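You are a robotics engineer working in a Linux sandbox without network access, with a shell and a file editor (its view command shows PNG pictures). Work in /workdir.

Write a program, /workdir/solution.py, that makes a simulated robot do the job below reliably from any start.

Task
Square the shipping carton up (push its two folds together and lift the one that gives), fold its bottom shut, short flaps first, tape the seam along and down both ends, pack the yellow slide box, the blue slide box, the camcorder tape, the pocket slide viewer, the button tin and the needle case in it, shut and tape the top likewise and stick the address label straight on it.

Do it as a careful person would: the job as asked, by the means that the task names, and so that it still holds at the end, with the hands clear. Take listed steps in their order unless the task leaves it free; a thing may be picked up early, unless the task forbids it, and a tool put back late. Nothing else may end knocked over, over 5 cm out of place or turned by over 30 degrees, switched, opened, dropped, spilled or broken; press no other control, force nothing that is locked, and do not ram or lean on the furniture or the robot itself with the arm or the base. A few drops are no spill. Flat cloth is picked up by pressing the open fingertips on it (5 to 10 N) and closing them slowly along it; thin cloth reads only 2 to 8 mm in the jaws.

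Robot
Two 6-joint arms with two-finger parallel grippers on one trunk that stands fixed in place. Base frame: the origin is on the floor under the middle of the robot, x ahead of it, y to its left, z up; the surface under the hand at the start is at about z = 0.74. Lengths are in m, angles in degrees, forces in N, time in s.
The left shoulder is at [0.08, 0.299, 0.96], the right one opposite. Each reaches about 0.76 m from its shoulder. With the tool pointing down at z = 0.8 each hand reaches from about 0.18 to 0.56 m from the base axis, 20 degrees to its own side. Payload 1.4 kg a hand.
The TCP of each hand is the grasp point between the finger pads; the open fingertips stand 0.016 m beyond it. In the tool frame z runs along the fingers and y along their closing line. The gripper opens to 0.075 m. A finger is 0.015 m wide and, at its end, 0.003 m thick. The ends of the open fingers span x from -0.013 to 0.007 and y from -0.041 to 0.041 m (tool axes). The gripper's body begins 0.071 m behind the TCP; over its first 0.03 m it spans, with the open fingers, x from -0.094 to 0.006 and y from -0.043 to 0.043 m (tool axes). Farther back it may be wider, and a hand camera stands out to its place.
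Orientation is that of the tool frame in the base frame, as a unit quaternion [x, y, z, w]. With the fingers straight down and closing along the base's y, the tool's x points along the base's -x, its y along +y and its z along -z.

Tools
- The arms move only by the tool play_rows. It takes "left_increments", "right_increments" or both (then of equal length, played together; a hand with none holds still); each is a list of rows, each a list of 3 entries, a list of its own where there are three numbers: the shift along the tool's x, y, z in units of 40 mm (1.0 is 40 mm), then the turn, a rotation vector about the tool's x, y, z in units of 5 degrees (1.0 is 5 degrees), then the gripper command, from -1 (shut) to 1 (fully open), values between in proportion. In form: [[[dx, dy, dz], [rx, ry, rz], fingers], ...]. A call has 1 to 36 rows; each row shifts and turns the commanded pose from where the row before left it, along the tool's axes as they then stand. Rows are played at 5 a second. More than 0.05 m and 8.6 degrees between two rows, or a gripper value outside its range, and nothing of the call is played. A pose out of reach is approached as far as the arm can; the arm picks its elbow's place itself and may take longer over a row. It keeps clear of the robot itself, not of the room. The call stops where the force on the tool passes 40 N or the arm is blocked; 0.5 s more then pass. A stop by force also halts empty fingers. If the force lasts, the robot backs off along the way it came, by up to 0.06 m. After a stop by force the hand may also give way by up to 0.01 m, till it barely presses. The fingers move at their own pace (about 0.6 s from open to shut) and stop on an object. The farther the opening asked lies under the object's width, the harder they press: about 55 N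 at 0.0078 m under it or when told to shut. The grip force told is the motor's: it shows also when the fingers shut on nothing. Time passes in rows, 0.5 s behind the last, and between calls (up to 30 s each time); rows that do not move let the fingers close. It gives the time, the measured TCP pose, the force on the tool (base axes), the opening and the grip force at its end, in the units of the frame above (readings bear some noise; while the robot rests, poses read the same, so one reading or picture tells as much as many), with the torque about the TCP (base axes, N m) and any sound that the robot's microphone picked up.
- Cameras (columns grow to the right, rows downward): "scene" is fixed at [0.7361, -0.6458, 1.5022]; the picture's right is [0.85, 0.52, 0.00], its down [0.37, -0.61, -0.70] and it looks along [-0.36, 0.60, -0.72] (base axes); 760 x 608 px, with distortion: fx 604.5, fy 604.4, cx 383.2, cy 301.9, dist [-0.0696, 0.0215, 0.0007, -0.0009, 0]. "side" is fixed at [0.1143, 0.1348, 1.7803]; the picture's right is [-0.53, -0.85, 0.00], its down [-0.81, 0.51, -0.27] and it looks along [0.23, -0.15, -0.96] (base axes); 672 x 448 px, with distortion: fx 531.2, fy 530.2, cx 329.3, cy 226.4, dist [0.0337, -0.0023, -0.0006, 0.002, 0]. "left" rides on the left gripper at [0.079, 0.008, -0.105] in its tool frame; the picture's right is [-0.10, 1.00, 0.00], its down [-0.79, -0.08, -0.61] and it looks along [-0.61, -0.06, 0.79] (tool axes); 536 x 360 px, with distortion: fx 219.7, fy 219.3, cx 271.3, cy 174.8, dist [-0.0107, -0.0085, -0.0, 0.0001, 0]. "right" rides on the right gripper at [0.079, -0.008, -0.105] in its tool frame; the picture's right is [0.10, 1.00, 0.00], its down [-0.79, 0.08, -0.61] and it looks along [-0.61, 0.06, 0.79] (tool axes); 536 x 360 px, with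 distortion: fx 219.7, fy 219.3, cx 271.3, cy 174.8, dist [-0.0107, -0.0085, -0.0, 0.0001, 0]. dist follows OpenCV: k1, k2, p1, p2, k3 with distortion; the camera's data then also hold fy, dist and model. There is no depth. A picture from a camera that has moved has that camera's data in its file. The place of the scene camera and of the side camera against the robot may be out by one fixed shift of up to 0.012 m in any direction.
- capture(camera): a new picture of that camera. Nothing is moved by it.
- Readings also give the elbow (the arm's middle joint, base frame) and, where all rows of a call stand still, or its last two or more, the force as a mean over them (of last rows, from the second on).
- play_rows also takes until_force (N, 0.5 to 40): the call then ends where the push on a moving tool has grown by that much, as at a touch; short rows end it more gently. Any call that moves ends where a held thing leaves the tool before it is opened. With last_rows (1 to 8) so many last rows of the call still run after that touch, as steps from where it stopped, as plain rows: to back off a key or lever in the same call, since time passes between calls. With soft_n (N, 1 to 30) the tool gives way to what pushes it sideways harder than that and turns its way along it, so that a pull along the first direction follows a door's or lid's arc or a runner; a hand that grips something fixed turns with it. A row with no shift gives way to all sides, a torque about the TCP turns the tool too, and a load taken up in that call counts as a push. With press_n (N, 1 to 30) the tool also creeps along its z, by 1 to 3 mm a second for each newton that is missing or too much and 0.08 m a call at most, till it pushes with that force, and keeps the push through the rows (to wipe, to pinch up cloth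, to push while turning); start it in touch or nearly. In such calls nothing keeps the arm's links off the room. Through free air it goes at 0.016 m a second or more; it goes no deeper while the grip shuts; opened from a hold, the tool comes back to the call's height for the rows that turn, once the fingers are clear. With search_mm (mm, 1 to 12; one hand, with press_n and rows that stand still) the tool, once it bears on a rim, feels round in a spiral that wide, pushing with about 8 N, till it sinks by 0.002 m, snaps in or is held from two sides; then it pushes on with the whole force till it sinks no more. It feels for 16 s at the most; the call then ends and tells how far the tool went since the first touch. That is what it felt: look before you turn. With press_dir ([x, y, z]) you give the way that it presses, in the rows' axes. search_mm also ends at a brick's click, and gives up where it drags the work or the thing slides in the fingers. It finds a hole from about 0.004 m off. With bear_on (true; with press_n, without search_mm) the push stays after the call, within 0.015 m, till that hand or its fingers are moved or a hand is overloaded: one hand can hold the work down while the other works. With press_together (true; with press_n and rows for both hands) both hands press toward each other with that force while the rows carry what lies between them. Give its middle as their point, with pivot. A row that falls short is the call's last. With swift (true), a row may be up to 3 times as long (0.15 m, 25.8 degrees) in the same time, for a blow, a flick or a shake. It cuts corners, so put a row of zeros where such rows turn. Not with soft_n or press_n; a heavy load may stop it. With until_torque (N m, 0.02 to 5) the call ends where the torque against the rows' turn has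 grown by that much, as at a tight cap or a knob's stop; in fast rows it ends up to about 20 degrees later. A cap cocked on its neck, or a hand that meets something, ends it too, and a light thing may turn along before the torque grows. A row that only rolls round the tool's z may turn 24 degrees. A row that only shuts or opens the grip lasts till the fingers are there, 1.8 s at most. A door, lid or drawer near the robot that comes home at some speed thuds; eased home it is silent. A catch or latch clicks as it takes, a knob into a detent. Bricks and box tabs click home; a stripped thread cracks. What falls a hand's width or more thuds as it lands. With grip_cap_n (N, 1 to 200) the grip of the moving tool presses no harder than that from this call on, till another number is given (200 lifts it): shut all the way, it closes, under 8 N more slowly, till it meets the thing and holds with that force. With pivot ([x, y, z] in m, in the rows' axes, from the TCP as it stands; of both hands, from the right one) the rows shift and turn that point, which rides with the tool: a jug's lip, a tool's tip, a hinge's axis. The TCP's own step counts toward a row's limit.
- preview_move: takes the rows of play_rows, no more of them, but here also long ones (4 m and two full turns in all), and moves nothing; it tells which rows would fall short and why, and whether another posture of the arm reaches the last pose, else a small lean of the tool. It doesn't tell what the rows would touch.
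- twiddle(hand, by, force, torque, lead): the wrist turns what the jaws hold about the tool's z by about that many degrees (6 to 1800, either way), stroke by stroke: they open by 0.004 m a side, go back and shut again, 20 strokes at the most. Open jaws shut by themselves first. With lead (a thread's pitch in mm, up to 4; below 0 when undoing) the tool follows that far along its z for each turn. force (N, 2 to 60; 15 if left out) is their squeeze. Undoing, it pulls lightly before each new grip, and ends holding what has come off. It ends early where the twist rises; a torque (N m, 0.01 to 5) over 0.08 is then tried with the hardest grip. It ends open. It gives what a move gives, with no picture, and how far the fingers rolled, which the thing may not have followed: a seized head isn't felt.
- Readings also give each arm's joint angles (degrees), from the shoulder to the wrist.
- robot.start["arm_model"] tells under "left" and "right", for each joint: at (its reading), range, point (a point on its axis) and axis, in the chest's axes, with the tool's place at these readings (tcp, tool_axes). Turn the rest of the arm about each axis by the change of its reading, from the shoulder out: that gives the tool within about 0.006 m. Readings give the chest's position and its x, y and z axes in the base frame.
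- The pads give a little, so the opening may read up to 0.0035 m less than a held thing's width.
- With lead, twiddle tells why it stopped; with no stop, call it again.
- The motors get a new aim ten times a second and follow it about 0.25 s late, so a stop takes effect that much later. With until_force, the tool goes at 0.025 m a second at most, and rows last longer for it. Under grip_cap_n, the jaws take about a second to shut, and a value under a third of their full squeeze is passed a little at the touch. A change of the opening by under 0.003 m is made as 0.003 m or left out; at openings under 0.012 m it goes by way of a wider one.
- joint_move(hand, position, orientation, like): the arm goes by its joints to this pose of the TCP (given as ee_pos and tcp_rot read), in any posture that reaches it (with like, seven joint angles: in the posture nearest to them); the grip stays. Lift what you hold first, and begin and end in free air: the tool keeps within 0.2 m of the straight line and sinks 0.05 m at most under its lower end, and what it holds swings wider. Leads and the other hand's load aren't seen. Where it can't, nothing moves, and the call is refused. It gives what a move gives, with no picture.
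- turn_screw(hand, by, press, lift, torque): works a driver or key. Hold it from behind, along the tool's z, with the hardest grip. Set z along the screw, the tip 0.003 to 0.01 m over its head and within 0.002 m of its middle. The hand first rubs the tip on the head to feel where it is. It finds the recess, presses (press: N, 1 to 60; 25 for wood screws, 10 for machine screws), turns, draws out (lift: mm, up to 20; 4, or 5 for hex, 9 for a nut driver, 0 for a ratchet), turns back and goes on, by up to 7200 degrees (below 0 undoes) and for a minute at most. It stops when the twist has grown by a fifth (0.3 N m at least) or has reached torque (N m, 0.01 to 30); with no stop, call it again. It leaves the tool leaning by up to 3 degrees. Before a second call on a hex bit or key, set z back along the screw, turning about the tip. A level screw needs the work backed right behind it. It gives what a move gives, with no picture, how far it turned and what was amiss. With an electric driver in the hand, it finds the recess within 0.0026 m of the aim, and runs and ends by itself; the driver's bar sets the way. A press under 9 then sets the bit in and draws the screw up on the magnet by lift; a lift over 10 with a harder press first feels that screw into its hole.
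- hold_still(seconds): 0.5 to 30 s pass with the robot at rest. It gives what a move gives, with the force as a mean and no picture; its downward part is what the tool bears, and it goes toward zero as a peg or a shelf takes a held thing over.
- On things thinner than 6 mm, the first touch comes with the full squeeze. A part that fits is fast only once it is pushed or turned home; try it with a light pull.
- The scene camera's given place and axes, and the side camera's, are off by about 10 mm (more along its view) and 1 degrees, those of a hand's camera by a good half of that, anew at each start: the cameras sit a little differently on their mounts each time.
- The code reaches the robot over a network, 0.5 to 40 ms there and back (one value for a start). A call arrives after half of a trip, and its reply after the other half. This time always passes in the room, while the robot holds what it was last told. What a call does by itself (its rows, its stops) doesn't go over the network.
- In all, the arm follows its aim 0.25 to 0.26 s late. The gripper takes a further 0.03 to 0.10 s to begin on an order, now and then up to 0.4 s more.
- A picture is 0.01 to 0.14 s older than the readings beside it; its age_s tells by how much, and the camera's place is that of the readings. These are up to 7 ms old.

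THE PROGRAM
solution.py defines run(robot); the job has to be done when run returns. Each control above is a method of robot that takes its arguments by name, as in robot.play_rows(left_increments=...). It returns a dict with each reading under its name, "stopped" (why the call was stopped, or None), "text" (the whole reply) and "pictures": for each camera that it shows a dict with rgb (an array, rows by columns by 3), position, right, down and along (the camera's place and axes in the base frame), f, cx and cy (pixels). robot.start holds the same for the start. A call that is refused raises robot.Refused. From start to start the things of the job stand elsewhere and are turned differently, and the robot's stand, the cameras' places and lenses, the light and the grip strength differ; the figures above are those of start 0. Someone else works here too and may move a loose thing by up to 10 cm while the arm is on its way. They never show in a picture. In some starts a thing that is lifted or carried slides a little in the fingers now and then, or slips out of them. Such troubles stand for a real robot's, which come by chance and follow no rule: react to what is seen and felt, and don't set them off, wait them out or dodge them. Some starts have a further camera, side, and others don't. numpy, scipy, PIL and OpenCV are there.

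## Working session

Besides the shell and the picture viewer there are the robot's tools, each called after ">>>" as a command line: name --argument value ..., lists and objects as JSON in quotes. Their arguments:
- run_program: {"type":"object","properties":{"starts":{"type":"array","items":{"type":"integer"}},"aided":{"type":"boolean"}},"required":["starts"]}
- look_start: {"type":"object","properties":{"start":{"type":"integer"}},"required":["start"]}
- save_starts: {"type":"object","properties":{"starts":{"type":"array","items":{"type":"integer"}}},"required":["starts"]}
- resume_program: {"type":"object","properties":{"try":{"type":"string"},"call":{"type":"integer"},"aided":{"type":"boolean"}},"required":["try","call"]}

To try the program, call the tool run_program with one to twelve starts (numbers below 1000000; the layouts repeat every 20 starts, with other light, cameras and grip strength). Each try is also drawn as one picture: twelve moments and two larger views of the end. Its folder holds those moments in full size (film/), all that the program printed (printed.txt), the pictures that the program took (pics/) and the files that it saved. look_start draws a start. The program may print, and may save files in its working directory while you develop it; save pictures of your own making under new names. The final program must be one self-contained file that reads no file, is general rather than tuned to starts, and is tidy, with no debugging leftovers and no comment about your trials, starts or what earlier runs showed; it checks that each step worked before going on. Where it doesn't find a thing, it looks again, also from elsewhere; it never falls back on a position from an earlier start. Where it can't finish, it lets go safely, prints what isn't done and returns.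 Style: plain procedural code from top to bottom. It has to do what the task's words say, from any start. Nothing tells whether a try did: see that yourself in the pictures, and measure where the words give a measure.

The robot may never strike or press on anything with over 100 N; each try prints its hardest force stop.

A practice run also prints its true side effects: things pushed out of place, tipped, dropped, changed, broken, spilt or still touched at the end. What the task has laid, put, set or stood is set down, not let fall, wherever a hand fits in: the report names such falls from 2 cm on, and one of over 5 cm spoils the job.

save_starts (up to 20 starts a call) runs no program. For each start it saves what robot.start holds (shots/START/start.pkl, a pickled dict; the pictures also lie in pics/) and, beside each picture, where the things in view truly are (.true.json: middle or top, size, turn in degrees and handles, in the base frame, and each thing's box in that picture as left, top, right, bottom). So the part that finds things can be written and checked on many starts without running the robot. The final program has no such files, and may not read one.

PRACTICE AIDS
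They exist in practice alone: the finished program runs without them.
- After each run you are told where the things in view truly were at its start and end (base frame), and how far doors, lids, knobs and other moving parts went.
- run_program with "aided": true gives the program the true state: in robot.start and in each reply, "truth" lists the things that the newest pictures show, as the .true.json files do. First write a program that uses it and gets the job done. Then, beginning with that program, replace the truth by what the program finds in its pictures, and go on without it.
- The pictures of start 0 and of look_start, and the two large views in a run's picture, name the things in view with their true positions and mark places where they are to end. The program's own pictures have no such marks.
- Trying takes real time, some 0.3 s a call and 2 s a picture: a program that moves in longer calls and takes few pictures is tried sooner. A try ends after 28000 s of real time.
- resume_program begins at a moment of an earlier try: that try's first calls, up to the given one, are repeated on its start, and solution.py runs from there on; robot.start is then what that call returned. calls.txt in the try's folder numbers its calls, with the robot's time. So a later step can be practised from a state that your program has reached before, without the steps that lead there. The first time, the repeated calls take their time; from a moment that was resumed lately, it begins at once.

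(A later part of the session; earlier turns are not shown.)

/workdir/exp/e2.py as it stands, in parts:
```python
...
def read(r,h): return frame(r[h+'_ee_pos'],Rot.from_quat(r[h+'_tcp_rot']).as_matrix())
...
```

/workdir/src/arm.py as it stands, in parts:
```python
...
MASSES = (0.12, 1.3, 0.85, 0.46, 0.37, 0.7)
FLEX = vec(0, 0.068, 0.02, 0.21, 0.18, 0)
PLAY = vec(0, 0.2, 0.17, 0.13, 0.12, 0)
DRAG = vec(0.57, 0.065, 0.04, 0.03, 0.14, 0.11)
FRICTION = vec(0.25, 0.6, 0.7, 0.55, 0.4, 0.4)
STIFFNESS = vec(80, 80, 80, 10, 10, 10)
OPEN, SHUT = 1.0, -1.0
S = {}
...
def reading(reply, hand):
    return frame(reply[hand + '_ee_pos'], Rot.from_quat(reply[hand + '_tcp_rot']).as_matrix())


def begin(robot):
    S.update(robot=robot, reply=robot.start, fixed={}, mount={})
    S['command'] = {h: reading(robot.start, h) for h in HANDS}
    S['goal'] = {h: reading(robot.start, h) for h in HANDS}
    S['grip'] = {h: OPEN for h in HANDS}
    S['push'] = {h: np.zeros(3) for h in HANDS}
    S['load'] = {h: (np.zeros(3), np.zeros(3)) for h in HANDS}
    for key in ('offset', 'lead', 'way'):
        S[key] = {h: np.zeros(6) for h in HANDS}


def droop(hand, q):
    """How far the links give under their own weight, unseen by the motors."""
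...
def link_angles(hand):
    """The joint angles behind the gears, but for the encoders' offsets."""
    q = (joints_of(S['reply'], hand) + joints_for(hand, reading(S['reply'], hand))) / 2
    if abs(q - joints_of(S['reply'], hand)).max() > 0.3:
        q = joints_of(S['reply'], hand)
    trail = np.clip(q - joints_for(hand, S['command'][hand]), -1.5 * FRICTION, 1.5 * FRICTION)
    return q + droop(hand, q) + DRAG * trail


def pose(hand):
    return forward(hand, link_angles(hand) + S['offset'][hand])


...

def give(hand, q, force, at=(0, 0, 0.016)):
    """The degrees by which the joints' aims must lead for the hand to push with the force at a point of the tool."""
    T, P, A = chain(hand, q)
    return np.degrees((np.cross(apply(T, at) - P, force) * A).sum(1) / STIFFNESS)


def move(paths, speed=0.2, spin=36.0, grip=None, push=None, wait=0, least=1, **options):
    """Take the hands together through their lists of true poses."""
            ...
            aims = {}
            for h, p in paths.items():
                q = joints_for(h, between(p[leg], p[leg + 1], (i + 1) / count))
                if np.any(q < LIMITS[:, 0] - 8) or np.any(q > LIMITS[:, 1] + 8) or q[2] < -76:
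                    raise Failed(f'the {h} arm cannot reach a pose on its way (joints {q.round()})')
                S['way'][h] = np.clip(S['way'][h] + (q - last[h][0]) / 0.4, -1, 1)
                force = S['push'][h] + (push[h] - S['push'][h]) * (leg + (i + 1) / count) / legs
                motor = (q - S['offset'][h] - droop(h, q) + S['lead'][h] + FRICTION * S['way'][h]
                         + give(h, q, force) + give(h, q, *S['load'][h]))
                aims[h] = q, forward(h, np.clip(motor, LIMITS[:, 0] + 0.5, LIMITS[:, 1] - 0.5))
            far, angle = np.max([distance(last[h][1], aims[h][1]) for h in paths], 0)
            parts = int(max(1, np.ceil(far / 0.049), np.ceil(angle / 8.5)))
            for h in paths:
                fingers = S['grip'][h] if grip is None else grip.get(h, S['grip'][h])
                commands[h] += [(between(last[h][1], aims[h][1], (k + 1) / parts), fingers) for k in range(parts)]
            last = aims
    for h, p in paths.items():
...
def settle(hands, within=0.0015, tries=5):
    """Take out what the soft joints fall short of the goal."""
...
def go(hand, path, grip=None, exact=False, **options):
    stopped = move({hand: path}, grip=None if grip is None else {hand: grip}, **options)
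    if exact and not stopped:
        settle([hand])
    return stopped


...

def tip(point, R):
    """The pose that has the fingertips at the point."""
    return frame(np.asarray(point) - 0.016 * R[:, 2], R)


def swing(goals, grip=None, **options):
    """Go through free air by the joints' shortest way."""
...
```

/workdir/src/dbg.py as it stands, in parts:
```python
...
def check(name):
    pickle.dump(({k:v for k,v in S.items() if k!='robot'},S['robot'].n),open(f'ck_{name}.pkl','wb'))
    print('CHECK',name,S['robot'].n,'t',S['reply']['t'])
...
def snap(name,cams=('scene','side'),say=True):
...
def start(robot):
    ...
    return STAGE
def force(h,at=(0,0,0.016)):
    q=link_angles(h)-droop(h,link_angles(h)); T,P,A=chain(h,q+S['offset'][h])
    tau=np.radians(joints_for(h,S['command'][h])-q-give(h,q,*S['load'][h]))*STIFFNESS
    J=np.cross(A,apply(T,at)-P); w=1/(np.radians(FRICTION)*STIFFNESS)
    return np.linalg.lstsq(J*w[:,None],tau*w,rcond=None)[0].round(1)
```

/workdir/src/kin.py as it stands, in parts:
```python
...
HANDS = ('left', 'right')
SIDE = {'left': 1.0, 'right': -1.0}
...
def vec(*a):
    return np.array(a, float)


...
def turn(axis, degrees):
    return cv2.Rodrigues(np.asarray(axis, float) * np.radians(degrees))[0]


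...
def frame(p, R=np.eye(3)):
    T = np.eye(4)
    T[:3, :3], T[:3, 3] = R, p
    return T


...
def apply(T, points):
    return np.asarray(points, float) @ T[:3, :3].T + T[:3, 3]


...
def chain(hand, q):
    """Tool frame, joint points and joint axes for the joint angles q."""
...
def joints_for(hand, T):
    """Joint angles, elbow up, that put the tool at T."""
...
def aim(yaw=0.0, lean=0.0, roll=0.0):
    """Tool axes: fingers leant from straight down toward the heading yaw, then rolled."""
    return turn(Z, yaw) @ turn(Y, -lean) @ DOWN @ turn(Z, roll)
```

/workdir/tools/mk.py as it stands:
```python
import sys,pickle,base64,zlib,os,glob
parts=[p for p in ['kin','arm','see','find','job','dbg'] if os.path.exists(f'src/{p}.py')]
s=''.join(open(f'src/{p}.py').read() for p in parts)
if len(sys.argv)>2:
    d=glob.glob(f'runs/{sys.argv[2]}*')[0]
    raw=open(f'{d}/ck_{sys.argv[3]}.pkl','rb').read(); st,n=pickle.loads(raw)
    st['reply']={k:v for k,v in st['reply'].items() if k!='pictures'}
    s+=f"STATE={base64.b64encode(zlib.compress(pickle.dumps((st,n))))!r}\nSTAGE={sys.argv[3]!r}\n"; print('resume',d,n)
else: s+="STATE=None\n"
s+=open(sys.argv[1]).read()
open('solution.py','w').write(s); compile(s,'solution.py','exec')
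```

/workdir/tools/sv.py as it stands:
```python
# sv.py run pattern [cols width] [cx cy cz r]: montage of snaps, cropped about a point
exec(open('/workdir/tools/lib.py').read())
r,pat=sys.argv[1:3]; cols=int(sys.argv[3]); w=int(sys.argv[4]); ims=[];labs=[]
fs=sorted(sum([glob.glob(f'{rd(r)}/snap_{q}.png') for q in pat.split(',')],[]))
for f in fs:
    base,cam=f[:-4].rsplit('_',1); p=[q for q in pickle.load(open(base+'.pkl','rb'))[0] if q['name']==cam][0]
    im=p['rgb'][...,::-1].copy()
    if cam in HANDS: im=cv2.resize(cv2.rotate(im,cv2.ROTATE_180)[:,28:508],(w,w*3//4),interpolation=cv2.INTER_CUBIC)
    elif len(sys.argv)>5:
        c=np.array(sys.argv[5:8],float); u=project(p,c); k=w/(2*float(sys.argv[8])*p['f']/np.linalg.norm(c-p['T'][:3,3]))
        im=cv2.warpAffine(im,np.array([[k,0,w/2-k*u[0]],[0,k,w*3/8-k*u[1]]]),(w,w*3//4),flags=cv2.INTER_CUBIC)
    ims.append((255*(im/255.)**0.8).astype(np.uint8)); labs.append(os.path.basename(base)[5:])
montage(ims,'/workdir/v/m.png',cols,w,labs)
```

>>> resume_program --try "005_start14" --call 51 --aided true

```text
start 14: the program ran to its end; ended at 96 s after 37 calls; force stops 0; side effects: keep carton front top is still touched; picture: runs/018_start14/film.png
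truly, at the start (base frame, m): shipping carton middle [0.313, 0.042, 0.751], turned -90.0 degrees; yellow slide box middle [0.533, 0.291, 0.762], turned 116.0 degrees; shipping carton inside top [0.271, 0.042, 0.827], turned -90.0 degrees; blue slide box middle [0.485, 0.381, 0.764], turned 169.0 degrees; camcorder tape middle [0.336, 0.228, 0.758], turned 0.0 degrees; pocket slide viewer middle [0.231, 0.227, 0.766], turned -90.0 degrees; button tin middle [0.268, 0.307, 0.762], turned -74.0 degrees; needle case middle [0.345, 0.374, 0.759], turned 103.0 degrees; address label middle [0.421, -0.457, 0.824], turned -90.0 degrees; shipping carton back bottom flap middle [0.227, -0.108, 0.76], turned to 0.0 degrees (shut 90.0, open 0.0); shipping carton back wall middle [0.314, -0.107, 0.76], turned to 178.0 degrees (shut 90.0, open 0.0); shipping carton front bottom flap middle [0.226, 0.042, 0.751], turned to 0.0 degrees (shut 90.0, open 0.0); packing board middle [0.343, -0.062, 0.744], turned -90.0 degrees; shipping carton left bottom flap middle [0.23, 0.077, 0.757], turned to 0.0 degrees (shut 90.0, open 0.0); shipping carton left wall middle [0.312, 0.078, 0.757], turned to 2.0 degrees (shut 90.0, open 0.0); shipping carton right bottom flap middle [0.232, -0.143, 0.753], turned to -0.0 degrees (shut 90.0, open 0.0)
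truly, at the end (base frame, m): shipping carton middle [0.311, 0.042, 0.751], turned -90.0 degrees; yellow slide box middle [0.533, 0.29, 0.762], turned 116.0 degrees; shipping carton inside top [0.269, 0.042, 0.827], turned -90.0 degrees; blue slide box middle [0.485, 0.381, 0.764], turned 169.0 degrees; camcorder tape middle [0.336, 0.228, 0.758], turned 0.0 degrees; pocket slide viewer middle [0.231, 0.227, 0.766], turned -90.0 degrees; button tin middle [0.268, 0.307, 0.762], turned -74.0 degrees; needle case middle [0.345, 0.374, 0.759], turned 103.0 degrees; address label middle [0.421, -0.457, 0.824], turned -90.0 degrees; shipping carton front top flap middle [0.398, 0.042, 0.751], turned to -0.1 degrees (shut 90.0, open 0.0); shipping carton left top flap middle [0.394, 0.078, 0.757], turned to 0.3 degrees (shut 90.0, open 0.0); red tape gun middle [0.35, -0.323, 0.778], turned 5.0 degrees; shipping carton right top flap middle [0.395, -0.143, 0.754], turned to 1.2 degrees (shut 90.0, open 0.0); packing board middle [0.343, -0.062, 0.744], turned -90.0 degrees; shipping carton back top flap middle [0.399, -0.107, 0.761], turned to -1.0 degrees (shut 90.0, open 0.0); shipping carton right wall middle [0.313, -0.143, 0.753], turned to 2.0 degrees (shut 90.0, open 0.0)
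truly, parts that move: shipping carton back bottom flap turns from 90 (shut) to 0 (open) degrees: 0 at the start, 0 to 0 on the way, 0 at the end; shipping carton back wall turns from 90 (shut) to 0 (open) degrees: 178 at the start, 177.6 to 178 on the way, 177.6 at the end; shipping carton front bottom flap turns from 90 (shut) to 0 (open) degrees: 0 at the start, 0 to 0 on the way, 0 at the end; shipping carton left bottom flap turns from 90 (shut) to 0 (open) degrees: 0 at the start, 0 to 0 on the way, 0 at the end; shipping carton left wall turns from 90 (shut) to 0 (open) degrees: 2 at the start, 2 to 2.4 on the way, 2 at the end; shipping carton right bottom flap turns from 90 (shut) to 0 (open) degrees: -0 at the start, -0 to -0 on the way, -0 at the end; shipping carton right wall turns from 90 (shut) to 0 (open) degrees: 2 at the start, 2 to 2.4 on the way, 2 at the end; shipping carton right top flap turns from 90 (shut) to 0 (open) degrees: -0 at the start, -0.1 to 1.2 on the way, 1.2 at the end
tip [0.436 0.022 0.75 ] e[ 2. -0. -3.] f[ -2.1  -3.4 -17.3] F[2.2, 1.8, 14.8] r tip [ 0.412 -0.209  0.753] e[-5.  8.  4.] f[ 0.1  5.9 -3.7] F[-1.5, -5.4, 1.8]
2 lift6 [0.312, 0.042, 0.751] -90.0 0 ftf=0 ltf=1 rtf=1 btf=-2 rw=2
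      l tip [0.436 0.022 0.75 ] e[ 2. -0. -3.] f[ -2.   -3.4 -17.2] F[2.0, 3.5, 16.9] r tip [ 0.412 -0.208  0.76 ] e[-5.  8.  0.] f[-0.1  4.5  3.7] F[0.5, -5.2, -2.4]
3 lift10 [0.312, 0.043, 0.751] -90.0 0 ftf=0 rtf=1 ltf=0 btf=-1 rw=2
      l tip [0.435 0.022 0.75 ] e[ 1. -0. -3.] f[ -2.1  -3.4 -17.2] F[1.0, 3.5, 15.3] r tip [ 0.42  -0.184  0.783] e[ 1. 30. 12.] f[0.  0.5 2.7] F[-1.0, -0.6, 0.2]
4 lift15 [0.312, 0.042, 0.751] -90.0 0 ftf=0 rtf=1 ltf=0 btf=-1 rw=2
      l tip [0.435 0.022 0.75 ] e[ 1. -0. -3.] f[ -2.   -3.4 -17.2] F[1.1, 1.8, 14.2] r tip [ 0.42  -0.182  0.793] e[ 2. 29. 10.] f[-0.2  0.3  2.5] F[-0.2, -0.2, -1.5]
5 lift20 [0.312, 0.042, 0.751] -90.0 0 ftf=0 ltf=0 rtf=1 btf=-1 rw=2 lw=2
      l tip [0.435 0.022 0.75 ] e[ 1. -0. -3.] f[ -2.   -3.4 -17.2] F[1.5, 2.1, 15.1] r tip [ 0.421 -0.177  0.805] e[ 3. 30. 10.] f[-0.3  0.1  2.6] F[-0.1, -0.2, -0.7]
6 lift30 [0.312, 0.042, 0.751] -90.0 0 ftf=0 ltf=0 rtf=1 btf=-1 rw=2 lw=2
      l tip [0.435 0.022 0.75 ] e[ 1. -0. -3.] f[ -2.   -3.4 -17.2] F[2.1, 3.3, 14.1] r tip [ 0.42  -0.165  0.829] e[ 2. 31. 11.] f[-0.1 -0.1  2.1] F[-1.4, 0.0, -1.2]
7 lift40 [0.312, 0.042, 0.751] -90.0 0 ftf=0 ltf=0 rtf=1 btf=-1 lw=2 rw=2
      l tip [0.435 0.022 0.75 ] e[ 1. -0. -3.] f[ -2.1  -3.3 -17.3] F[1.7, 2.9, 14.8] r tip [ 0.421 -0.15   0.851] e[ 2. 31. 12.] f[-0.5 -0.3  0.7] F[-0.6, 0.0, -1.5]
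8 lift50 [0.312, 0.042, 0.751] -90.0 0 ftf=0 ltf=0 btf=-1 rtf=1 lw=2 bw=177
      l tip [0.435 0.021 0.75 ] e[ 1. -1. -3.] f[ -2.1  -3.3 -17.3] F[2.4, 2.0, 14.7] r tip [ 0.422 -0.13   0.87 ] e[ 4. 32. 12.] f[-0.2 -0.4  0.2] F[-0.1, 0.6, -1.9]
CHECK open 80 t 90.8
9 back40 [0.312, 0.042, 0.751] -90.0 0 ftf=0 ltf=0 rtf=1 btf=-1 lw=2
      r tip [ 0.418 -0.197  0.843] e[-0. -9.  3.] f[-0.  -0.6 -0.1] F[1.7, 0.5, 0.9]
10 back30 [0.312, 0.042, 0.751] -90.0 0 ftf=0 ltf=0 rtf=1 btf=-1 lw=2
      r tip [ 0.415 -0.213  0.818] e[ -3. -10.  -1.] f[ 0.1 -0.1 -0.7] F[-0.3, 0.9, 1.0]
11 back20 [0.312, 0.042, 0.751] -90.0 0 ftf=0 ltf=0 rtf=1 btf=-1 lw=2
      r tip [ 0.414 -0.223  0.796] e[-4. -9.  0.] f[ 0.3  0.1 -0.5] F[0.1, -0.8, 1.0]
12 back10 [0.311, 0.042, 0.751] -90.0 0 ftf=0 ltf=0 rtf=1 btf=-1 rw=2
      r tip [ 0.414 -0.231  0.77 ] e[ -4. -10.   0.] f[ 0.1  0.2 -0.4] F[1.3, 0.1, 0.3]
CHECK back 88 t 96.4
```

```bash
cd /workdir && head -5 runs/018*/printed.txt; python3 tools/sv.py 018 '00*,01*,02*' 2 700 0.42 -0.1 0.78 0.2
```

```text
      l tip [0.437 0.023 0.749] e[ 2.  1. -3.] f[ -0.1  -0.6 -17.1] F[2.5, -1.9, 16.8] r tip [ 0.416 -0.225  0.751] e[-2. -1. -2.] f[-0.6 -1.4  0.8] F[-0.1, 1.9, 0.7]
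0 c [0.312, 0.042, 0.751] -89.0 0 ftf=0 ltf=0 rtf=0 btf=0 rw=2
CHECK pin 64 t 79.5
1 lift2 [0.312, 0.042, 0.751] -89.0 0 ftf=0 ltf=0 rtf=0 btf=0 rw=2
      l tip [0.436 0.022 0.75 ] e[ 2. -0. -3.] f[ -2.1  -3.4 -17.3] F[2.2, 1.8, 14.8] r tip [ 0.412 -0.209  0.753] e[-5.  8.  4.] f[ 0.1  5.9 -3.7] F[-1.5, -5.4, 1.8]
```

View /workdir/v/m.png

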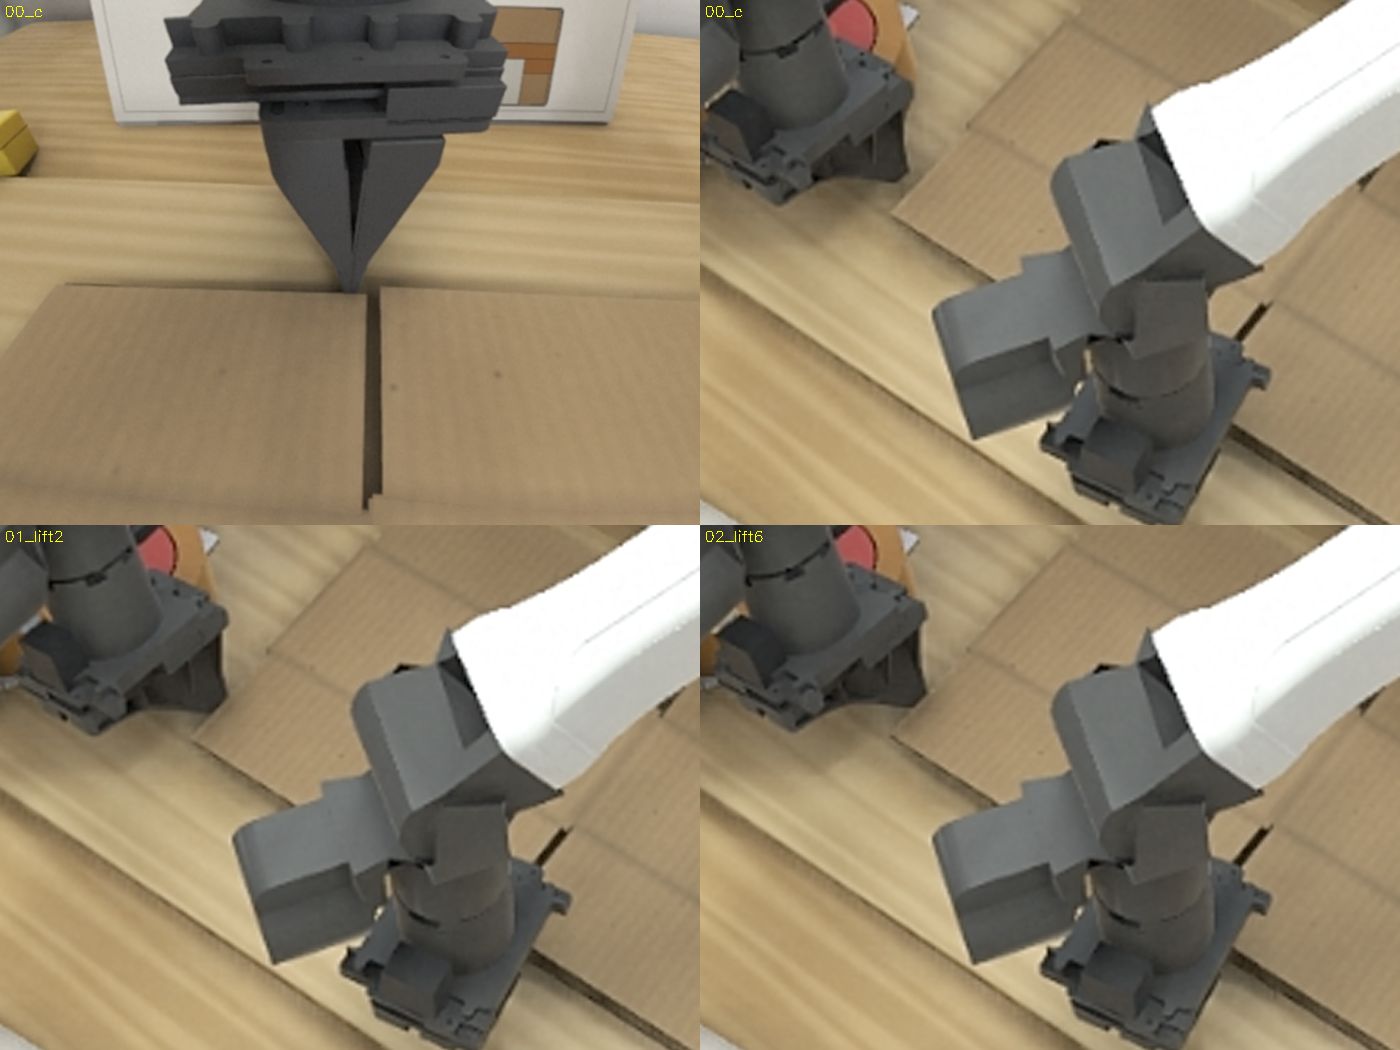

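```bash
cd /workdir && cat >> src/dbg.py <<'E'
def tf(*hands,at=(0,0,0.016)):
    print('     ',*[f"{h[0]} {apply(pose(h),at)} e{((pose(h)[:3,3]-S['goal'][h][:3,3])*1000).round().astype(int)} f{force(h,at)}" for h in hands])
E
cat > exp/e10.py <<'E'
def put(at,p,R): return frame(np.asarray(p)-R@at,R)
def run(robot):
    start(robot)
    cx,cy,_=S['truth0']['shipping carton']['centre']
    xr=cx+0.108; PAD=vec(0,-0.0375,0.016); R='right'
    def RR(l): return turn(X,l)@aim(0,5)
    go(R,put(PAD,[xr,cy-0.262,0.80],RR(16)),grip=OPEN,speed=0.05)
    go(R,put(PAD,[xr,cy-0.263,0.751],RR(16)),speed=0.05,exact=True)
    for a in (2,4,6,10,15,20,30,40,50):
        c,s=np.cos(np.radians(a)),np.sin(np.radians(a))
        move({R:put(PAD,[xr,cy-0.108-0.147*c,0.743+0.147*s],RR(min(30,14+a))),'left':S['goal']['left']},speed=0.04,push={R:[0,8,0 if a<3 else 1.5],'left':[-2,-3,-22]},least=4); snap('lift%d'%a,['scene']); tf(R,at=PAD)
    check('open')
    for a in (45,40,30,20,10):
        c,s=np.cos(np.radians(a)),np.sin(np.radians(a))
        move({R:put(PAD,[xr,cy-0.113-0.15*c,0.744+0.15*s],RR(30))},speed=0.04,least=4); snap('back%d'%a,['scene']); tf(R,at=PAD)
    check('back')
E
python3 tools/mk.py exp/e10.py 018 pin
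```

```text
resume runs/018_start14 64
```

>>> resume_program --try "018_start14" --call 64 --aided true

```text
start 14: the program ran to its end; ended at 106 s after 35 calls; force stops 0; side effects: keep carton front top is still touched; picture: runs/019_start14/film.png
truly, at the start (base frame, m): shipping carton middle [0.313, 0.042, 0.751], turned -90.0 degrees; yellow slide box middle [0.533, 0.291, 0.762], turned 116.0 degrees; shipping carton inside top [0.271, 0.042, 0.827], turned -90.0 degrees; blue slide box middle [0.485, 0.381, 0.764], turned 169.0 degrees; camcorder tape middle [0.336, 0.228, 0.758], turned 0.0 degrees; pocket slide viewer middle [0.231, 0.227, 0.766], turned -90.0 degrees; button tin middle [0.268, 0.307, 0.762], turned -74.0 degrees; needle case middle [0.345, 0.374, 0.759], turned 103.0 degrees; address label middle [0.421, -0.457, 0.824], turned -90.0 degrees; shipping carton back bottom flap middle [0.227, -0.108, 0.76], turned to 0.0 degrees (shut 90.0, open 0.0); shipping carton back wall middle [0.314, -0.107, 0.76], turned to 178.0 degrees (shut 90.0, open 0.0); shipping carton front bottom flap middle [0.226, 0.042, 0.751], turned to 0.0 degrees (shut 90.0, open 0.0); packing board middle [0.343, -0.062, 0.744], turned -90.0 degrees; shipping carton left bottom flap middle [0.23, 0.077, 0.757], turned to 0.0 degrees (shut 90.0, open 0.0); shipping carton left wall middle [0.312, 0.078, 0.757], turned to 2.0 degrees (shut 90.0, open 0.0); shipping carton right bottom flap middle [0.232, -0.143, 0.753], turned to -0.0 degrees (shut 90.0, open 0.0)
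truly, at the end (base frame, m): shipping carton middle [0.311, 0.057, 0.751], turned -90.0 degrees; yellow slide box middle [0.533, 0.29, 0.762], turned 116.0 degrees; shipping carton inside top [0.268, 0.057, 0.828], turned -90.0 degrees; blue slide box middle [0.485, 0.381, 0.764], turned 169.0 degrees; camcorder tape middle [0.336, 0.228, 0.758], turned 0.0 degrees; pocket slide viewer middle [0.231, 0.227, 0.766], turned -90.0 degrees; button tin middle [0.268, 0.307, 0.762], turned -74.0 degrees; needle case middle [0.345, 0.374, 0.759], turned 103.0 degrees; address label middle [0.421, -0.458, 0.824], turned -89.0 degrees; shipping carton front top flap middle [0.397, 0.056, 0.751], turned to -0.1 degrees (shut 90.0, open 0.0); shipping carton left top flap middle [0.393, 0.091, 0.757], turned to 0.4 degrees (shut 90.0, open 0.0); shipping carton right top flap middle [0.392, -0.129, 0.754], turned to 1.0 degrees (shut 90.0, open 0.0); shipping carton back top flap middle [0.396, -0.094, 0.76], turned to -0.7 degrees (shut 90.0, open 0.0); packing board middle [0.343, -0.062, 0.744], turned -90.0 degrees; shipping carton right wall middle [0.31, -0.129, 0.753], turned to 2.0 degrees (shut 90.0, open 0.0); shipping carton left wall middle [0.311, 0.092, 0.757], turned to 2.0 degrees (shut 90.0, open 0.0)
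truly, parts that move: shipping carton back bottom flap turns from 90 (shut) to 0 (open) degrees: 0 at the start, 0 to 0 on the way, 0 at the end; shipping carton back wall turns from 90 (shut) to 0 (open) degrees: 178 at the start, 171.6 to 178 on the way, 178 at the end; shipping carton front bottom flap turns from 90 (shut) to 0 (open) degrees: 0 at the start, 0 to 0 on the way, 0 at the end; shipping carton left bottom flap turns from 90 (shut) to 0 (open) degrees: 0 at the start, 0 to 0 on the way, 0 at the end; shipping carton left wall turns from 90 (shut) to 0 (open) degrees: 2 at the start, 2 to 2 on the way, 2 at the end; shipping carton right bottom flap turns from 90 (shut) to 0 (open) degrees: -0 at the start, -0 to -0 on the way, -0 at the end; shipping carton right wall turns from 90 (shut) to 0 (open) degrees: 2 at the start, 2 to 8.4 on the way, 2 at the end; shipping carton right top flap turns from 90 (shut) to 0 (open) degrees: -0 at the start, -0 to 1.3 on the way, 1 at the end
0 lift2 [0.311, 0.058, 0.751] -90.0 0 rtf=0 ftf=0 btf=0 ltf=0 rw=2 bw=178
      r [ 0.416 -0.192  0.75 ] e[-5 19  5] f[0.1 4.  0.2]
1 lift4 [0.311, 0.058, 0.751] -90.0 0 ftf=0 rtf=1 btf=0 ltf=0 rw=5 bw=174
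      r [ 0.416 -0.192  0.761] e[-4 19 10] f[0.1 3.4 3.9]
2 lift6 [0.311, 0.058, 0.751] -90.0 0 ftf=0 rtf=1 btf=0 ltf=0 rw=7 bw=172
      r [ 0.416 -0.191  0.766] e[-5 19 10] f[-0.1  3.2  4.5]
3 lift10 [0.311, 0.057, 0.751] -90.0 0 ftf=0 rtf=1 ltf=0 btf=0 rw=8 bw=171
      r [ 0.416 -0.192  0.771] e[-5 17  4] f[-0.4  2.6  7.7]
4 lift15 [0.311, 0.057, 0.751] -90.0 0 ftf=0 ltf=0 rtf=1 btf=0 rw=2 bw=178
      r [ 0.412 -0.17   0.796] e[-9 33 18] f[ 0.1 -1.3  4.2]
5 lift20 [0.311, 0.057, 0.751] -90.0 0 ftf=0 ltf=0 rtf=1 btf=0 rw=2 lw=2
      r [ 0.42  -0.167  0.814] e[-2 33 24] f[-0.  -0.6  2.7]
6 lift30 [0.311, 0.057, 0.751] -90.0 0 ftf=0 ltf=0 rtf=1 btf=0 lw=2 rw=2
      r [ 0.418 -0.156  0.837] e[-3 32 24] f[-0.5  0.4 -0. ]
7 lift40 [0.311, 0.057, 0.751] -90.0 0 ftf=0 ltf=0 btf=0 rtf=1 lw=2 bw=178
      r [ 0.418 -0.14   0.859] e[-3 34 25] f[-0.5 -0.2 -0.2]
8 lift50 [0.311, 0.057, 0.751] -90.0 0 ftf=0 ltf=0 btf=0 lw=2 rtf=1 bw=178
      r [ 0.418 -0.122  0.878] e[-4 34 25] f[-0.5 -0.3 -0.3]
CHECK open 89 t 99.3
9 back45 [0.311, 0.057, 0.751] -90.0 0 ftf=0 ltf=0 btf=0 rtf=1 lw=2 bw=178
      r [ 0.418 -0.173  0.86 ] e[-3  3 10] f[-0.1 -1.   0.6]
10 back40 [0.311, 0.057, 0.751] -90.0 0 ftf=0 ltf=0 btf=0 rtf=1 lw=2 rw=2
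      r [ 0.419 -0.183  0.848] e[-2  2  7] f[ 0.2  0.  -0.7]
11 back30 [0.311, 0.057, 0.751] -90.0 0 ftf=0 ltf=0 rtf=1 btf=0 lw=2 rw=2
      r [ 0.419 -0.2    0.826] e[-2  2  7] f[ 0.3  0.3 -0.4]
12 back20 [0.311, 0.057, 0.751] -90.0 0 ftf=0 ltf=0 rtf=1 btf=0 lw=2 rw=2
      r [ 0.419 -0.211  0.802] e[-2  1  6] f[ 0.2  0.5 -0.3]
13 back10 [0.311, 0.057, 0.751] -90.0 0 ftf=0 ltf=0 rtf=1 btf=0 rw=2 lw=2
      r [ 0.42  -0.218  0.777] e[-1  1  7] f[0.3 0.5 0.1]
CHECK back 99 t 106.3
```

```bash
cd /workdir && cat > exp/e10.py <<'E'
def put(at,p,R): return frame(np.asarray(p)-R@at,R)
def run(robot):
    start(robot)
    cx,cy=0.311,0.057
    xr=cx+0.108; PAD=vec(0,-0.0375,0.016); R='right'
    tf('left')
    def RR(l): return turn(X,l)@aim(0,5)
    go(R,put(PAD,[xr,cy-0.263,0.753],RR(30)),speed=0.05,exact=True)
    for a in (2,6,12,20,30,40,50,60):
        c,s=np.cos(np.radians(a)),np.sin(np.radians(a))
        move({R:put(PAD,[xr,cy-0.104-0.147*c,0.745+0.147*s],RR(min(35,28+a))),'left':S['goal']['left']},speed=0.04,push={R:[0,5 if a<3 else 11,0 if a<3 else 1.5],'left':[-2,-5,-24]},least=4); snap('lift%d'%a,['scene']); tf(R,at=PAD); tf('left')
    check('open')
    for a in (55,50,40,30,20):
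        c,s=np.cos(np.radians(a)),np.sin(np.radians(a))
        move({R:put(PAD,[xr,cy-0.110-0.15*c,0.744+0.15*s],RR(35))},speed=0.04,least=4); snap('back%d'%a,['scene']); tf(R,at=PAD)
    check('back')
E
python3 tools/mk.py exp/e10.py 019 back
```

```text
resume runs/019_start14 99
```

>>> resume_program --try "019_start14" --call 99 --aided true

```text
start 14: the program ran to its end; ended at 127 s after 28 calls; force stops 1, the hardest at 137 N; side effects: keep board is still touched; picture: runs/020_start14/film.png
truly, at the start (base frame, m): shipping carton middle [0.313, 0.042, 0.751], turned -90.0 degrees; yellow slide box middle [0.533, 0.291, 0.762], turned 116.0 degrees; shipping carton inside top [0.271, 0.042, 0.827], turned -90.0 degrees; blue slide box middle [0.485, 0.381, 0.764], turned 169.0 degrees; camcorder tape middle [0.336, 0.228, 0.758], turned 0.0 degrees; pocket slide viewer middle [0.231, 0.227, 0.766], turned -90.0 degrees; button tin middle [0.268, 0.307, 0.762], turned -74.0 degrees; needle case middle [0.345, 0.374, 0.759], turned 103.0 degrees; address label middle [0.421, -0.457, 0.824], turned -90.0 degrees; shipping carton back bottom flap middle [0.227, -0.108, 0.76], turned to 0.0 degrees (shut 90.0, open 0.0); shipping carton back wall middle [0.314, -0.107, 0.76], turned to 178.0 degrees (shut 90.0, open 0.0); shipping carton front bottom flap middle [0.226, 0.042, 0.751], turned to 0.0 degrees (shut 90.0, open 0.0); packing board middle [0.343, -0.062, 0.744], turned -90.0 degrees; shipping carton left bottom flap middle [0.23, 0.077, 0.757], turned to 0.0 degrees (shut 90.0, open 0.0); shipping carton left wall middle [0.312, 0.078, 0.757], turned to 2.0 degrees (shut 90.0, open 0.0); shipping carton right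 bottom flap middle [0.232, -0.143, 0.753], turned to -0.0 degrees (shut 90.0, open 0.0)
truly, at the end (base frame, m): shipping carton middle [0.3, 0.065, 0.751], turned -92.0 degrees; yellow slide box middle [0.533, 0.29, 0.762], turned 116.0 degrees; shipping carton inside top [0.258, 0.067, 0.828], turned -92.0 degrees; blue slide box middle [0.485, 0.381, 0.764], turned 169.0 degrees; camcorder tape middle [0.336, 0.228, 0.758], turned 0.0 degrees; pocket slide viewer middle [0.231, 0.227, 0.766], turned -90.0 degrees; button tin middle [0.268, 0.307, 0.762], turned -74.0 degrees; needle case middle [0.345, 0.374, 0.759], turned 103.0 degrees; address label middle [0.421, -0.458, 0.824], turned -89.0 degrees; shipping carton front top flap middle [0.386, 0.061, 0.751], turned to 0.6 degrees (shut 90.0, open 0.0); shipping carton left top flap middle [0.384, 0.097, 0.758], turned to -0.8 degrees (shut 90.0, open 0.0); shipping carton right top flap middle [0.375, -0.123, 0.754], turned to 0.5 degrees (shut 90.0, open 0.0); shipping carton back top flap middle [0.38, -0.088, 0.76], turned to -0.1 degrees (shut 90.0, open 0.0); packing board middle [0.343, -0.062, 0.744], turned -90.0 degrees; shipping carton right wall middle [0.292, -0.12, 0.753], turned to 2.0 degrees (shut 90.0, open 0.0); shipping carton left wall middle [0.302, 0.1, 0.757], turned to 2.0 degrees (shut 90.0, open 0.0)
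truly, parts that move: shipping carton back bottom flap turns from 90 (shut) to 0 (open) degrees: 0 at the start, 0 to 0 on the way, 0 at the end; shipping carton back wall turns from 90 (shut) to 0 (open) degrees: 178 at the start, 171.5 to 178 on the way, 178 at the end; shipping carton front bottom flap turns from 90 (shut) to 0 (open) degrees: 0 at the start, 0 to 0 on the way, 0 at the end; shipping carton left bottom flap turns from 90 (shut) to 0 (open) degrees: 0 at the start, 0 to 0 on the way, 0 at the end; shipping carton left wall turns from 90 (shut) to 0 (open) degrees: 2 at the start, 2 to 2 on the way, 2 at the end; shipping carton right bottom flap turns from 90 (shut) to 0 (open) degrees: -0 at the start, -0 to -0 on the way, -0 at the end; shipping carton front top flap turns from 90 (shut) to 0 (open) degrees: -0 at the start, -3.5 to 0.6 on the way, 0.6 at the end; shipping carton left top flap turns from 90 (shut) to 0 (open) degrees: 0.4 at the start, -0.9 to 0.5 on the way, -0.8 at the end
0.749] e[ 0  7 -4] f[ -2.2  -4.2 -19.6]
0 lift2 [0.31, 0.056, 0.751] -90.0 0 ftf=0 rtf=0 ltf=0 btf=0 rw=2 bw=178
      r [ 0.415 -0.192  0.75 ] e[-3  1  0] f[ 0.   5.7 -4.8]
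      l [0.434 0.029 0.749] e[ 0  7 -4] f[ -2.1  -6.  -21.5]
1 lift6 [0.31, 0.056, 0.751] -90.0 0 ftf=0 rtf=1 btf=0 ltf=0 rw=8 bw=171
      r [ 0.414 -0.185  0.761] e[-5  7  1] f[-0.3  8.1  2.9]
      l [0.434 0.029 0.749] e[ 0  7 -4] f[ -2.1  -6.  -21.5]
2 lift12 [0.308, 0.06, 0.753] -92.0 1 ftf=0 rtf=1 btf=0 ltf=0 rw=8 bw=171
      r [ 0.406 -0.184  0.763] e[-12   6 -12] f[0.2 6.5 7.8]
      l [0.43  0.029 0.749] e[-3  7 -4] f[ -1.9  -5.9 -21.8]
3 lift20 [0.306, 0.062, 0.761] -93.0 2 ftf=-2 rtf=1 btf=0 ltf=0 rw=7 bw=172
      r [ 0.4   -0.183  0.774] e[-17   2 -22] f[0.8 7.4 9.6]
      l [0.428 0.029 0.753] e[-5  7  0] f[ -1.7  -6.1 -23.4]
4 lift30 [0.306, 0.063, 0.769] -93.0 5 ftf=-3 rtf=1 ltf=0 btf=0 rw=6 bw=173
      r [ 0.399 -0.181  0.791] e[-18  -5 -28] f[0.8 8.9 9.9]
      l [0.428 0.031 0.759] e[-5  9  6] f[ -1.7  -6.5 -25.9]
5 lift40 [0.306, 0.065, 0.775] -93.0 8 ftf=-3 rtf=1 ltf=0 btf=0 rw=6 bw=173
      r [ 0.398 -0.177  0.809] e[-18 -15 -33] f[ 1.4 11.1  9.7]
      l [0.428 0.033 0.765] e[-6 10 13] f[ -1.7  -7.  -28. ]
6 lift50 [0.306, 0.067, 0.781] -93.0 10 ftf=-3 rtf=1 ltf=0 btf=0 rw=6 bw=173
      r [ 0.397 -0.174  0.823] e[-19 -28 -38] f[ 1.8 14.1  9.1]
      l [0.428 0.035 0.771] e[-6 12 18] f[ -1.6  -7.5 -30. ]
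7 lift60 [0.305, 0.07, 0.785] -94.0 13 ftf=-2 rtf=1 ltf=0 btf=0 rw=6 bw=173
      r [ 0.395 -0.169  0.835] e[-20 -42 -42] f[ 2.6 17.6  8.7]
      l [0.428 0.037 0.774] e[-6 15 22] f[ -1.7  -7.8 -31.6]
CHECK open 117 t 119.5
  STOP 118 stopped in row 4 (left hand): the force on the tool passed its limit at 137 N (the readings are from after the stop); the commanded pose is now the measured one
8 back55 [0.3, 0.065, 0.751] -92.0 0 ftf=0 ltf=0 btf=0 rtf=0 lw=2 rw=2
      r [ 0.404 -0.169  0.842] e[0 0 0] f[ 0.  -0.   0.1]
9 back50 [0.3, 0.065, 0.751] -92.0 0 ftf=0 ltf=0 btf=0 rtf=0 lw=2 bw=178
      r [ 0.414 -0.154  0.85 ] e[ -4  -4 -10] f[ 1.  -0.3  3.7]
10 back40 [0.3, 0.065, 0.751] -92.0 0 ftf=0 ltf=0 rtf=0 btf=0 lw=2 rw=2
      r [ 0.411 -0.172  0.832] e[-7 -4 -9] f[0.8 0.6 0.4]
11 back30 [0.3, 0.065, 0.751] -92.0 0 ftf=0 ltf=0 rtf=0 btf=0 lw=2 rw=2
      r [ 0.41  -0.186  0.81 ] e[-8 -3 -9] f[1.  0.4 1.5]
12 back20 [0.3, 0.065, 0.751] -92.0 0 ftf=0 ltf=0 rtf=0 btf=0 rw=2 lw=2
      r [ 0.41  -0.199  0.787] e[-8 -4 -9] f[1.1 0.7 1.3]
CHECK back 127 t 126.8
```

```bash
cd /workdir
python3 - <<'E'
s=open('src/arm.py').read()
s=s.replace("FLEX = vec(0, 0.068, 0.02, 0.21, 0.18, 0)","FLEX = vec(0.05, 0.068, 0.02, 0.21, 0.18, 0.2)")
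s=s.replace("""    trail = np.clip(q - joints_for(hand, S['command'][hand]), -1.5 * FRICTION, 1.5 * FRICTION)
    return q + droop(hand, q) + DRAG * trail
""","""    behind = q - joints_for(hand, S['command'][hand])
    trail = np.clip(behind, -1.5 * FRICTION, 1.5 * FRICTION)
    return q + droop(hand, q) + DRAG * trail + FLEX * STIFFNESS * np.radians(behind - trail)
""")
s=s.replace("return np.degrees((np.cross(apply(T, at) - P, force) * A).sum(1) / STIFFNESS)","return (np.cross(apply(T, at) - P, force) * A).sum(1) * (np.degrees(1 / STIFFNESS) + FLEX)")
s=s.replace("+ give(h, q, force) + give","+ give(h, q, force, S['contact'][h]) + give")
s=s.replace("def give(hand, q, force, at=(0, 0, 0.016)):","def give(hand, q, force, at):")
s=s.replace("    S['load'] = {h","    S['contact'] = {h: vec(0, 0, 0.016) for h in HANDS}\n    S['load'] = {h")
s=s.replace('''def tip(point, R):
    """The pose that has the fingertips at the point."""
    return frame(np.asarray(point) - 0.016 * R[:, 2], R)''','''def tip(point, R, at=(0, 0, 0.016)):
    """The pose that has the fingertips, or another spot of the tool, at the point."""
    return frame(np.asarray(point) - R @ at, R)''')
open('src/arm.py','w').write(s)
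s=open('src/dbg.py').read()
s=s[:s.index('def force(')]+'''def force(h,at=None):
    at=S['contact'][h] if at is None else at
    q=joints_for(h,reading(S['reply'],h)); T,P,A=chain(h,q+S['offset'][h])
    tau=np.radians(joints_for(h,S['command'][h])-q-give(h,q,*S['load'][h]))*STIFFNESS
    J=np.cross(A,apply(T,at)-P); w=1/(np.radians(FRICTION)*STIFFNESS)
    return np.linalg.lstsq(J*w[:,None],tau*w,rcond=None)[0].round(1)
def tf(*hands):
    print('     ',*[f"{h[0]} {apply(pose(h),S['contact'][h])} e{((apply(pose(h),S['contact'][h])-apply(S['goal'][h],S['contact'][h]))*1000).round().astype(int)} f{force(h)}" for h in hands])
'''
open('src/dbg.py','w').write(s)
E
cat > exp/e11.py <<'E'
def run(robot):
    start(robot)
    cx,cy,_=S['truth0']['shipping carton']['centre']
    PAD={h:vec(0,0.0375*SIDE[h],0.016) for h in HANDS}; S['contact']=PAD
    RR={h:turn(X,-35*SIDE[h])@aim(0,5) for h in HANDS}
    def at(h,y,z): return tip([cx,y,z],RR[h],PAD[h])
    yl,yr=cy+0.11,cy-0.257
    swing({'left':at('left',yl+0.008,0.83),'right':at('right',yr-0.008,0.83)})
    move({'left':at('left',yl+0.008,0.754),'right':at('right',yr-0.008,0.757)},speed=0.06); settle(HANDS,0.001)
    move({'left':at('left',yl+0.002,0.7525),'right':at('right',yr-0.004,0.7565)},speed=0.02); settle(HANDS,0.0008); tf(*HANDS)
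    snap('at',['left','right','scene']); check('at')
    for F in (4,8,14,20,25,30,34):
        move({'left':at('left',yl,0.7525),'right':at('right',yr,0.7565+(0.006 if F>4 else 0))},push={'left':[0,-F,-1],'right':[0,F,0.5 if F>4 else 0]},least=4)
        T=snap('F%d'%F,['scene']); tf(*HANDS)
        if max(t['now'] for n,t in T.items() if n.endswith(('right wall','left wall')))>15: break
    snap('end',['left','right'])
    check('open')
E
python3 tools/mk.py exp/e11.py 005 cal
```

```text
resume runs/005_start14 51
```

>>> resume_program --try "005_start14" --call 51 --aided true

```text
start 14: the program ran to its end; ended at 90 s after 31 calls; force stops 2, the hardest at 46 N; side effects: none; picture: runs/021_start14/film.png
truly, at the start (base frame, m): shipping carton middle [0.313, 0.042, 0.751], turned -90.0 degrees; yellow slide box middle [0.533, 0.291, 0.762], turned 116.0 degrees; shipping carton inside top [0.271, 0.042, 0.827], turned -90.0 degrees; blue slide box middle [0.485, 0.381, 0.764], turned 169.0 degrees; camcorder tape middle [0.336, 0.228, 0.758], turned 0.0 degrees; pocket slide viewer middle [0.231, 0.227, 0.766], turned -90.0 degrees; button tin middle [0.268, 0.307, 0.762], turned -74.0 degrees; needle case middle [0.345, 0.374, 0.759], turned 103.0 degrees; address label middle [0.421, -0.457, 0.824], turned -90.0 degrees; shipping carton back bottom flap middle [0.227, -0.108, 0.76], turned to 0.0 degrees (shut 90.0, open 0.0); shipping carton back wall middle [0.314, -0.107, 0.76], turned to 178.0 degrees (shut 90.0, open 0.0); shipping carton front bottom flap middle [0.226, 0.042, 0.751], turned to 0.0 degrees (shut 90.0, open 0.0); packing board middle [0.343, -0.062, 0.744], turned -90.0 degrees; shipping carton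 left bottom flap middle [0.23, 0.077, 0.757], turned to 0.0 degrees (shut 90.0, open 0.0); shipping carton left wall middle [0.312, 0.078, 0.757], turned to 2.0 degrees (shut 90.0, open 0.0); shipping carton right bottom flap middle [0.232, -0.143, 0.753], turned to -0.0 degrees (shut 90.0, open 0.0)
truly, at the end (base frame, m): shipping carton middle [0.312, 0.015, 0.751], turned -90.0 degrees; yellow slide box middle [0.533, 0.291, 0.762], turned 116.0 degrees; shipping carton inside top [0.27, 0.015, 0.827], turned -90.0 degrees; blue slide box middle [0.485, 0.381, 0.764], turned 169.0 degrees; camcorder tape middle [0.336, 0.228, 0.758], turned 0.0 degrees; pocket slide viewer middle [0.231, 0.227, 0.766], turned -90.0 degrees; button tin middle [0.268, 0.307, 0.762], turned -74.0 degrees; needle case middle [0.345, 0.374, 0.759], turned 103.0 degrees; address label middle [0.421, -0.457, 0.824], turned -90.0 degrees; shipping carton left wall middle [0.312, 0.05, 0.757], turned to 2.0 degrees (shut 90.0, open 0.0); shipping carton back wall middle [0.313, -0.135, 0.76], turned to 178.0 degrees (shut 90.0, open 0.0); shipping carton back bottom flap middle [0.227, -0.135, 0.76], turned to 0.0 degrees (shut 90.0, open 0.0); shipping carton left bottom flap middle [0.23, 0.05, 0.757], turned to 0.0 degrees (shut 90.0, open 0.0); shipping carton right wall middle [0.313, -0.17, 0.753], turned to 2.0 degrees (shut 90.0, open 0.0); shipping carton front bottom flap middle [0.226, 0.014, 0.751], turned to -0.0 degrees (shut 90.0, open 0.0); shipping carton right bottom flap middle [0.231, -0.171, 0.753], turned to -0.0 degrees (shut 90.0, open 0.0)
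truly, parts that move: shipping carton back bottom flap turns from 90 (shut) to 0 (open) degrees: 0 at the start, 0 to 0 on the way, 0 at the end; shipping carton back wall turns from 90 (shut) to 0 (open) degrees: 178 at the start, 178 to 178 on the way, 178 at the end; shipping carton front bottom flap turns from 90 (shut) to 0 (open) degrees: 0 at the start, 0 to 0 on the way, -0 at the end; shipping carton left bottom flap turns from 90 (shut) to 0 (open) degrees: 0 at the start, 0 to 0 on the way, 0 at the end; shipping carton left wall turns from 90 (shut) to 0 (open) degrees: 2 at the start, 2 to 2 on the way, 2 at the end; shipping carton right bottom flap turns from 90 (shut) to 0 (open) degrees: -0 at the start, -0 to -0 on the way, -0 at the end; shipping carton right wall turns from 90 (shut) to 0 (open) degrees: 2 at the start, 2 to 2 on the way, 2 at the end; shipping carton right top flap turns from 90 (shut) to 0 (open) degrees: -0 at the start, -0 to -0 on the way, -0 at the end
  STOP 57 stopped in row 1 (right hand): the force on the tool passed its limit at 41 N (the readings are from after the stop); the commanded pose is now the measured one
  STOP 63 stopped in row 1 (right hand): the force on the tool passed its limit at 46 N (the readings are from after the stop); the commanded pose is now the measured one
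      l [0.312 0.154 0.754] e[-1  0  1] f[ 0.5 -3.2 -6.7] r [ 0.323 -0.209  0.766] e[0 0 0] f[0. 0. 0.]
0 at [0.313, 0.038, 0.751] -90.0 0 lw=2 rw=2 bw=178 ltf=0 lbf=0 rtf=0 rbf=0 ftf=0
CHECK at 66 t 79.5
1 F4 [0.313, 0.026, 0.752] -90.0 1 rw=2 lw=2 bw=178 rbf=0 ltf=0 lbf=0 btf=0
      l [0.313 0.143 0.757] e[ 0 -9  4] f[ 0.4 -4.6 -6.5] r [ 0.321 -0.206  0.763] e[8 9 6] f[-0.5  2.8 -3.4]
2 F8 [0.312, 0.015, 0.751] -90.0 0 rw=2 bw=178 lw=2 rbf=0 bbf=0 ltf=0 lbf=0
      l [0.313 0.126 0.765] e[  0 -26  12] f[ 0.3 -4.1 -5.3] r [ 0.312 -0.194  0.767] e[-1 21  4] f[0.1 0.2 5.4]
3 F14 [0.312, 0.015, 0.751] -90.0 0 bw=178 lw=2 rw=2 rbf=0 bbf=0 ltf=0 lbf=0
      l [0.314 0.104 0.777] e[  1 -48  25] f[ 0.2 -4.2 -4. ] r [ 0.307 -0.171  0.78 ] e[-6 44 17] f[0.3 0.1 4.2]
4 F20 [0.312, 0.015, 0.751] -90.0 0 bw=178 lw=2 rw=2 bbf=0 rbf=0 lbf=0 ltf=0
      l [0.311 0.084 0.792] e[ -2 -68  39] f[ 0.3 -4.5 -3.4] r [ 0.301 -0.152  0.792] e[-12  63  29] f[0.7 0.9 3.5]
5 F25 [0.312, 0.015, 0.751] -90.0 0 lw=2 bw=178 rw=2 bbf=0 lbf=0 rbf=0 ltf=0
      l [0.308 0.069 0.804] e[ -5 -83  52] f[ 0.4 -4.4 -2.1] r [ 0.297 -0.136  0.804] e[-16  79  41] f[0.4 0.9 3.2]
6 F30 [0.312, 0.015, 0.751] -90.0 0 lw=2 bw=178 rw=2 bbf=0 lbf=0 rbf=0 fbf=0
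      l [0.303 0.055 0.817] e[-10 -97  65] f[ 0.3 -4.4 -1.4] r [ 0.292 -0.121  0.816] e[-21  94  54] f[0.5 0.6 3.4]
7 F34 [0.312, 0.015, 0.751] -90.0 0 lw=2 bw=178 bbf=0 lbf=0 rw=2 fbf=0 rbf=0
      l [0.3   0.044 0.829] e[ -13 -108   77] f[ 0.1 -3.9 -1. ] r [ 0.287 -0.11   0.827] e[-26 105  65] f[0.6 1.1 3.1]
8 end [0.312, 0.015, 0.751] -90.0 0 lw=2 bw=178 bbf=0 lbf=0 rw=2 fbf=0 rbf=0
CHECK open 82 t 89.5
```

```bash
cd /workdir && python3 tools/sv.py 021 '00*,01*' 2 800 0.33 -0.03 0.80 0.33
```

```text
(no output)
```

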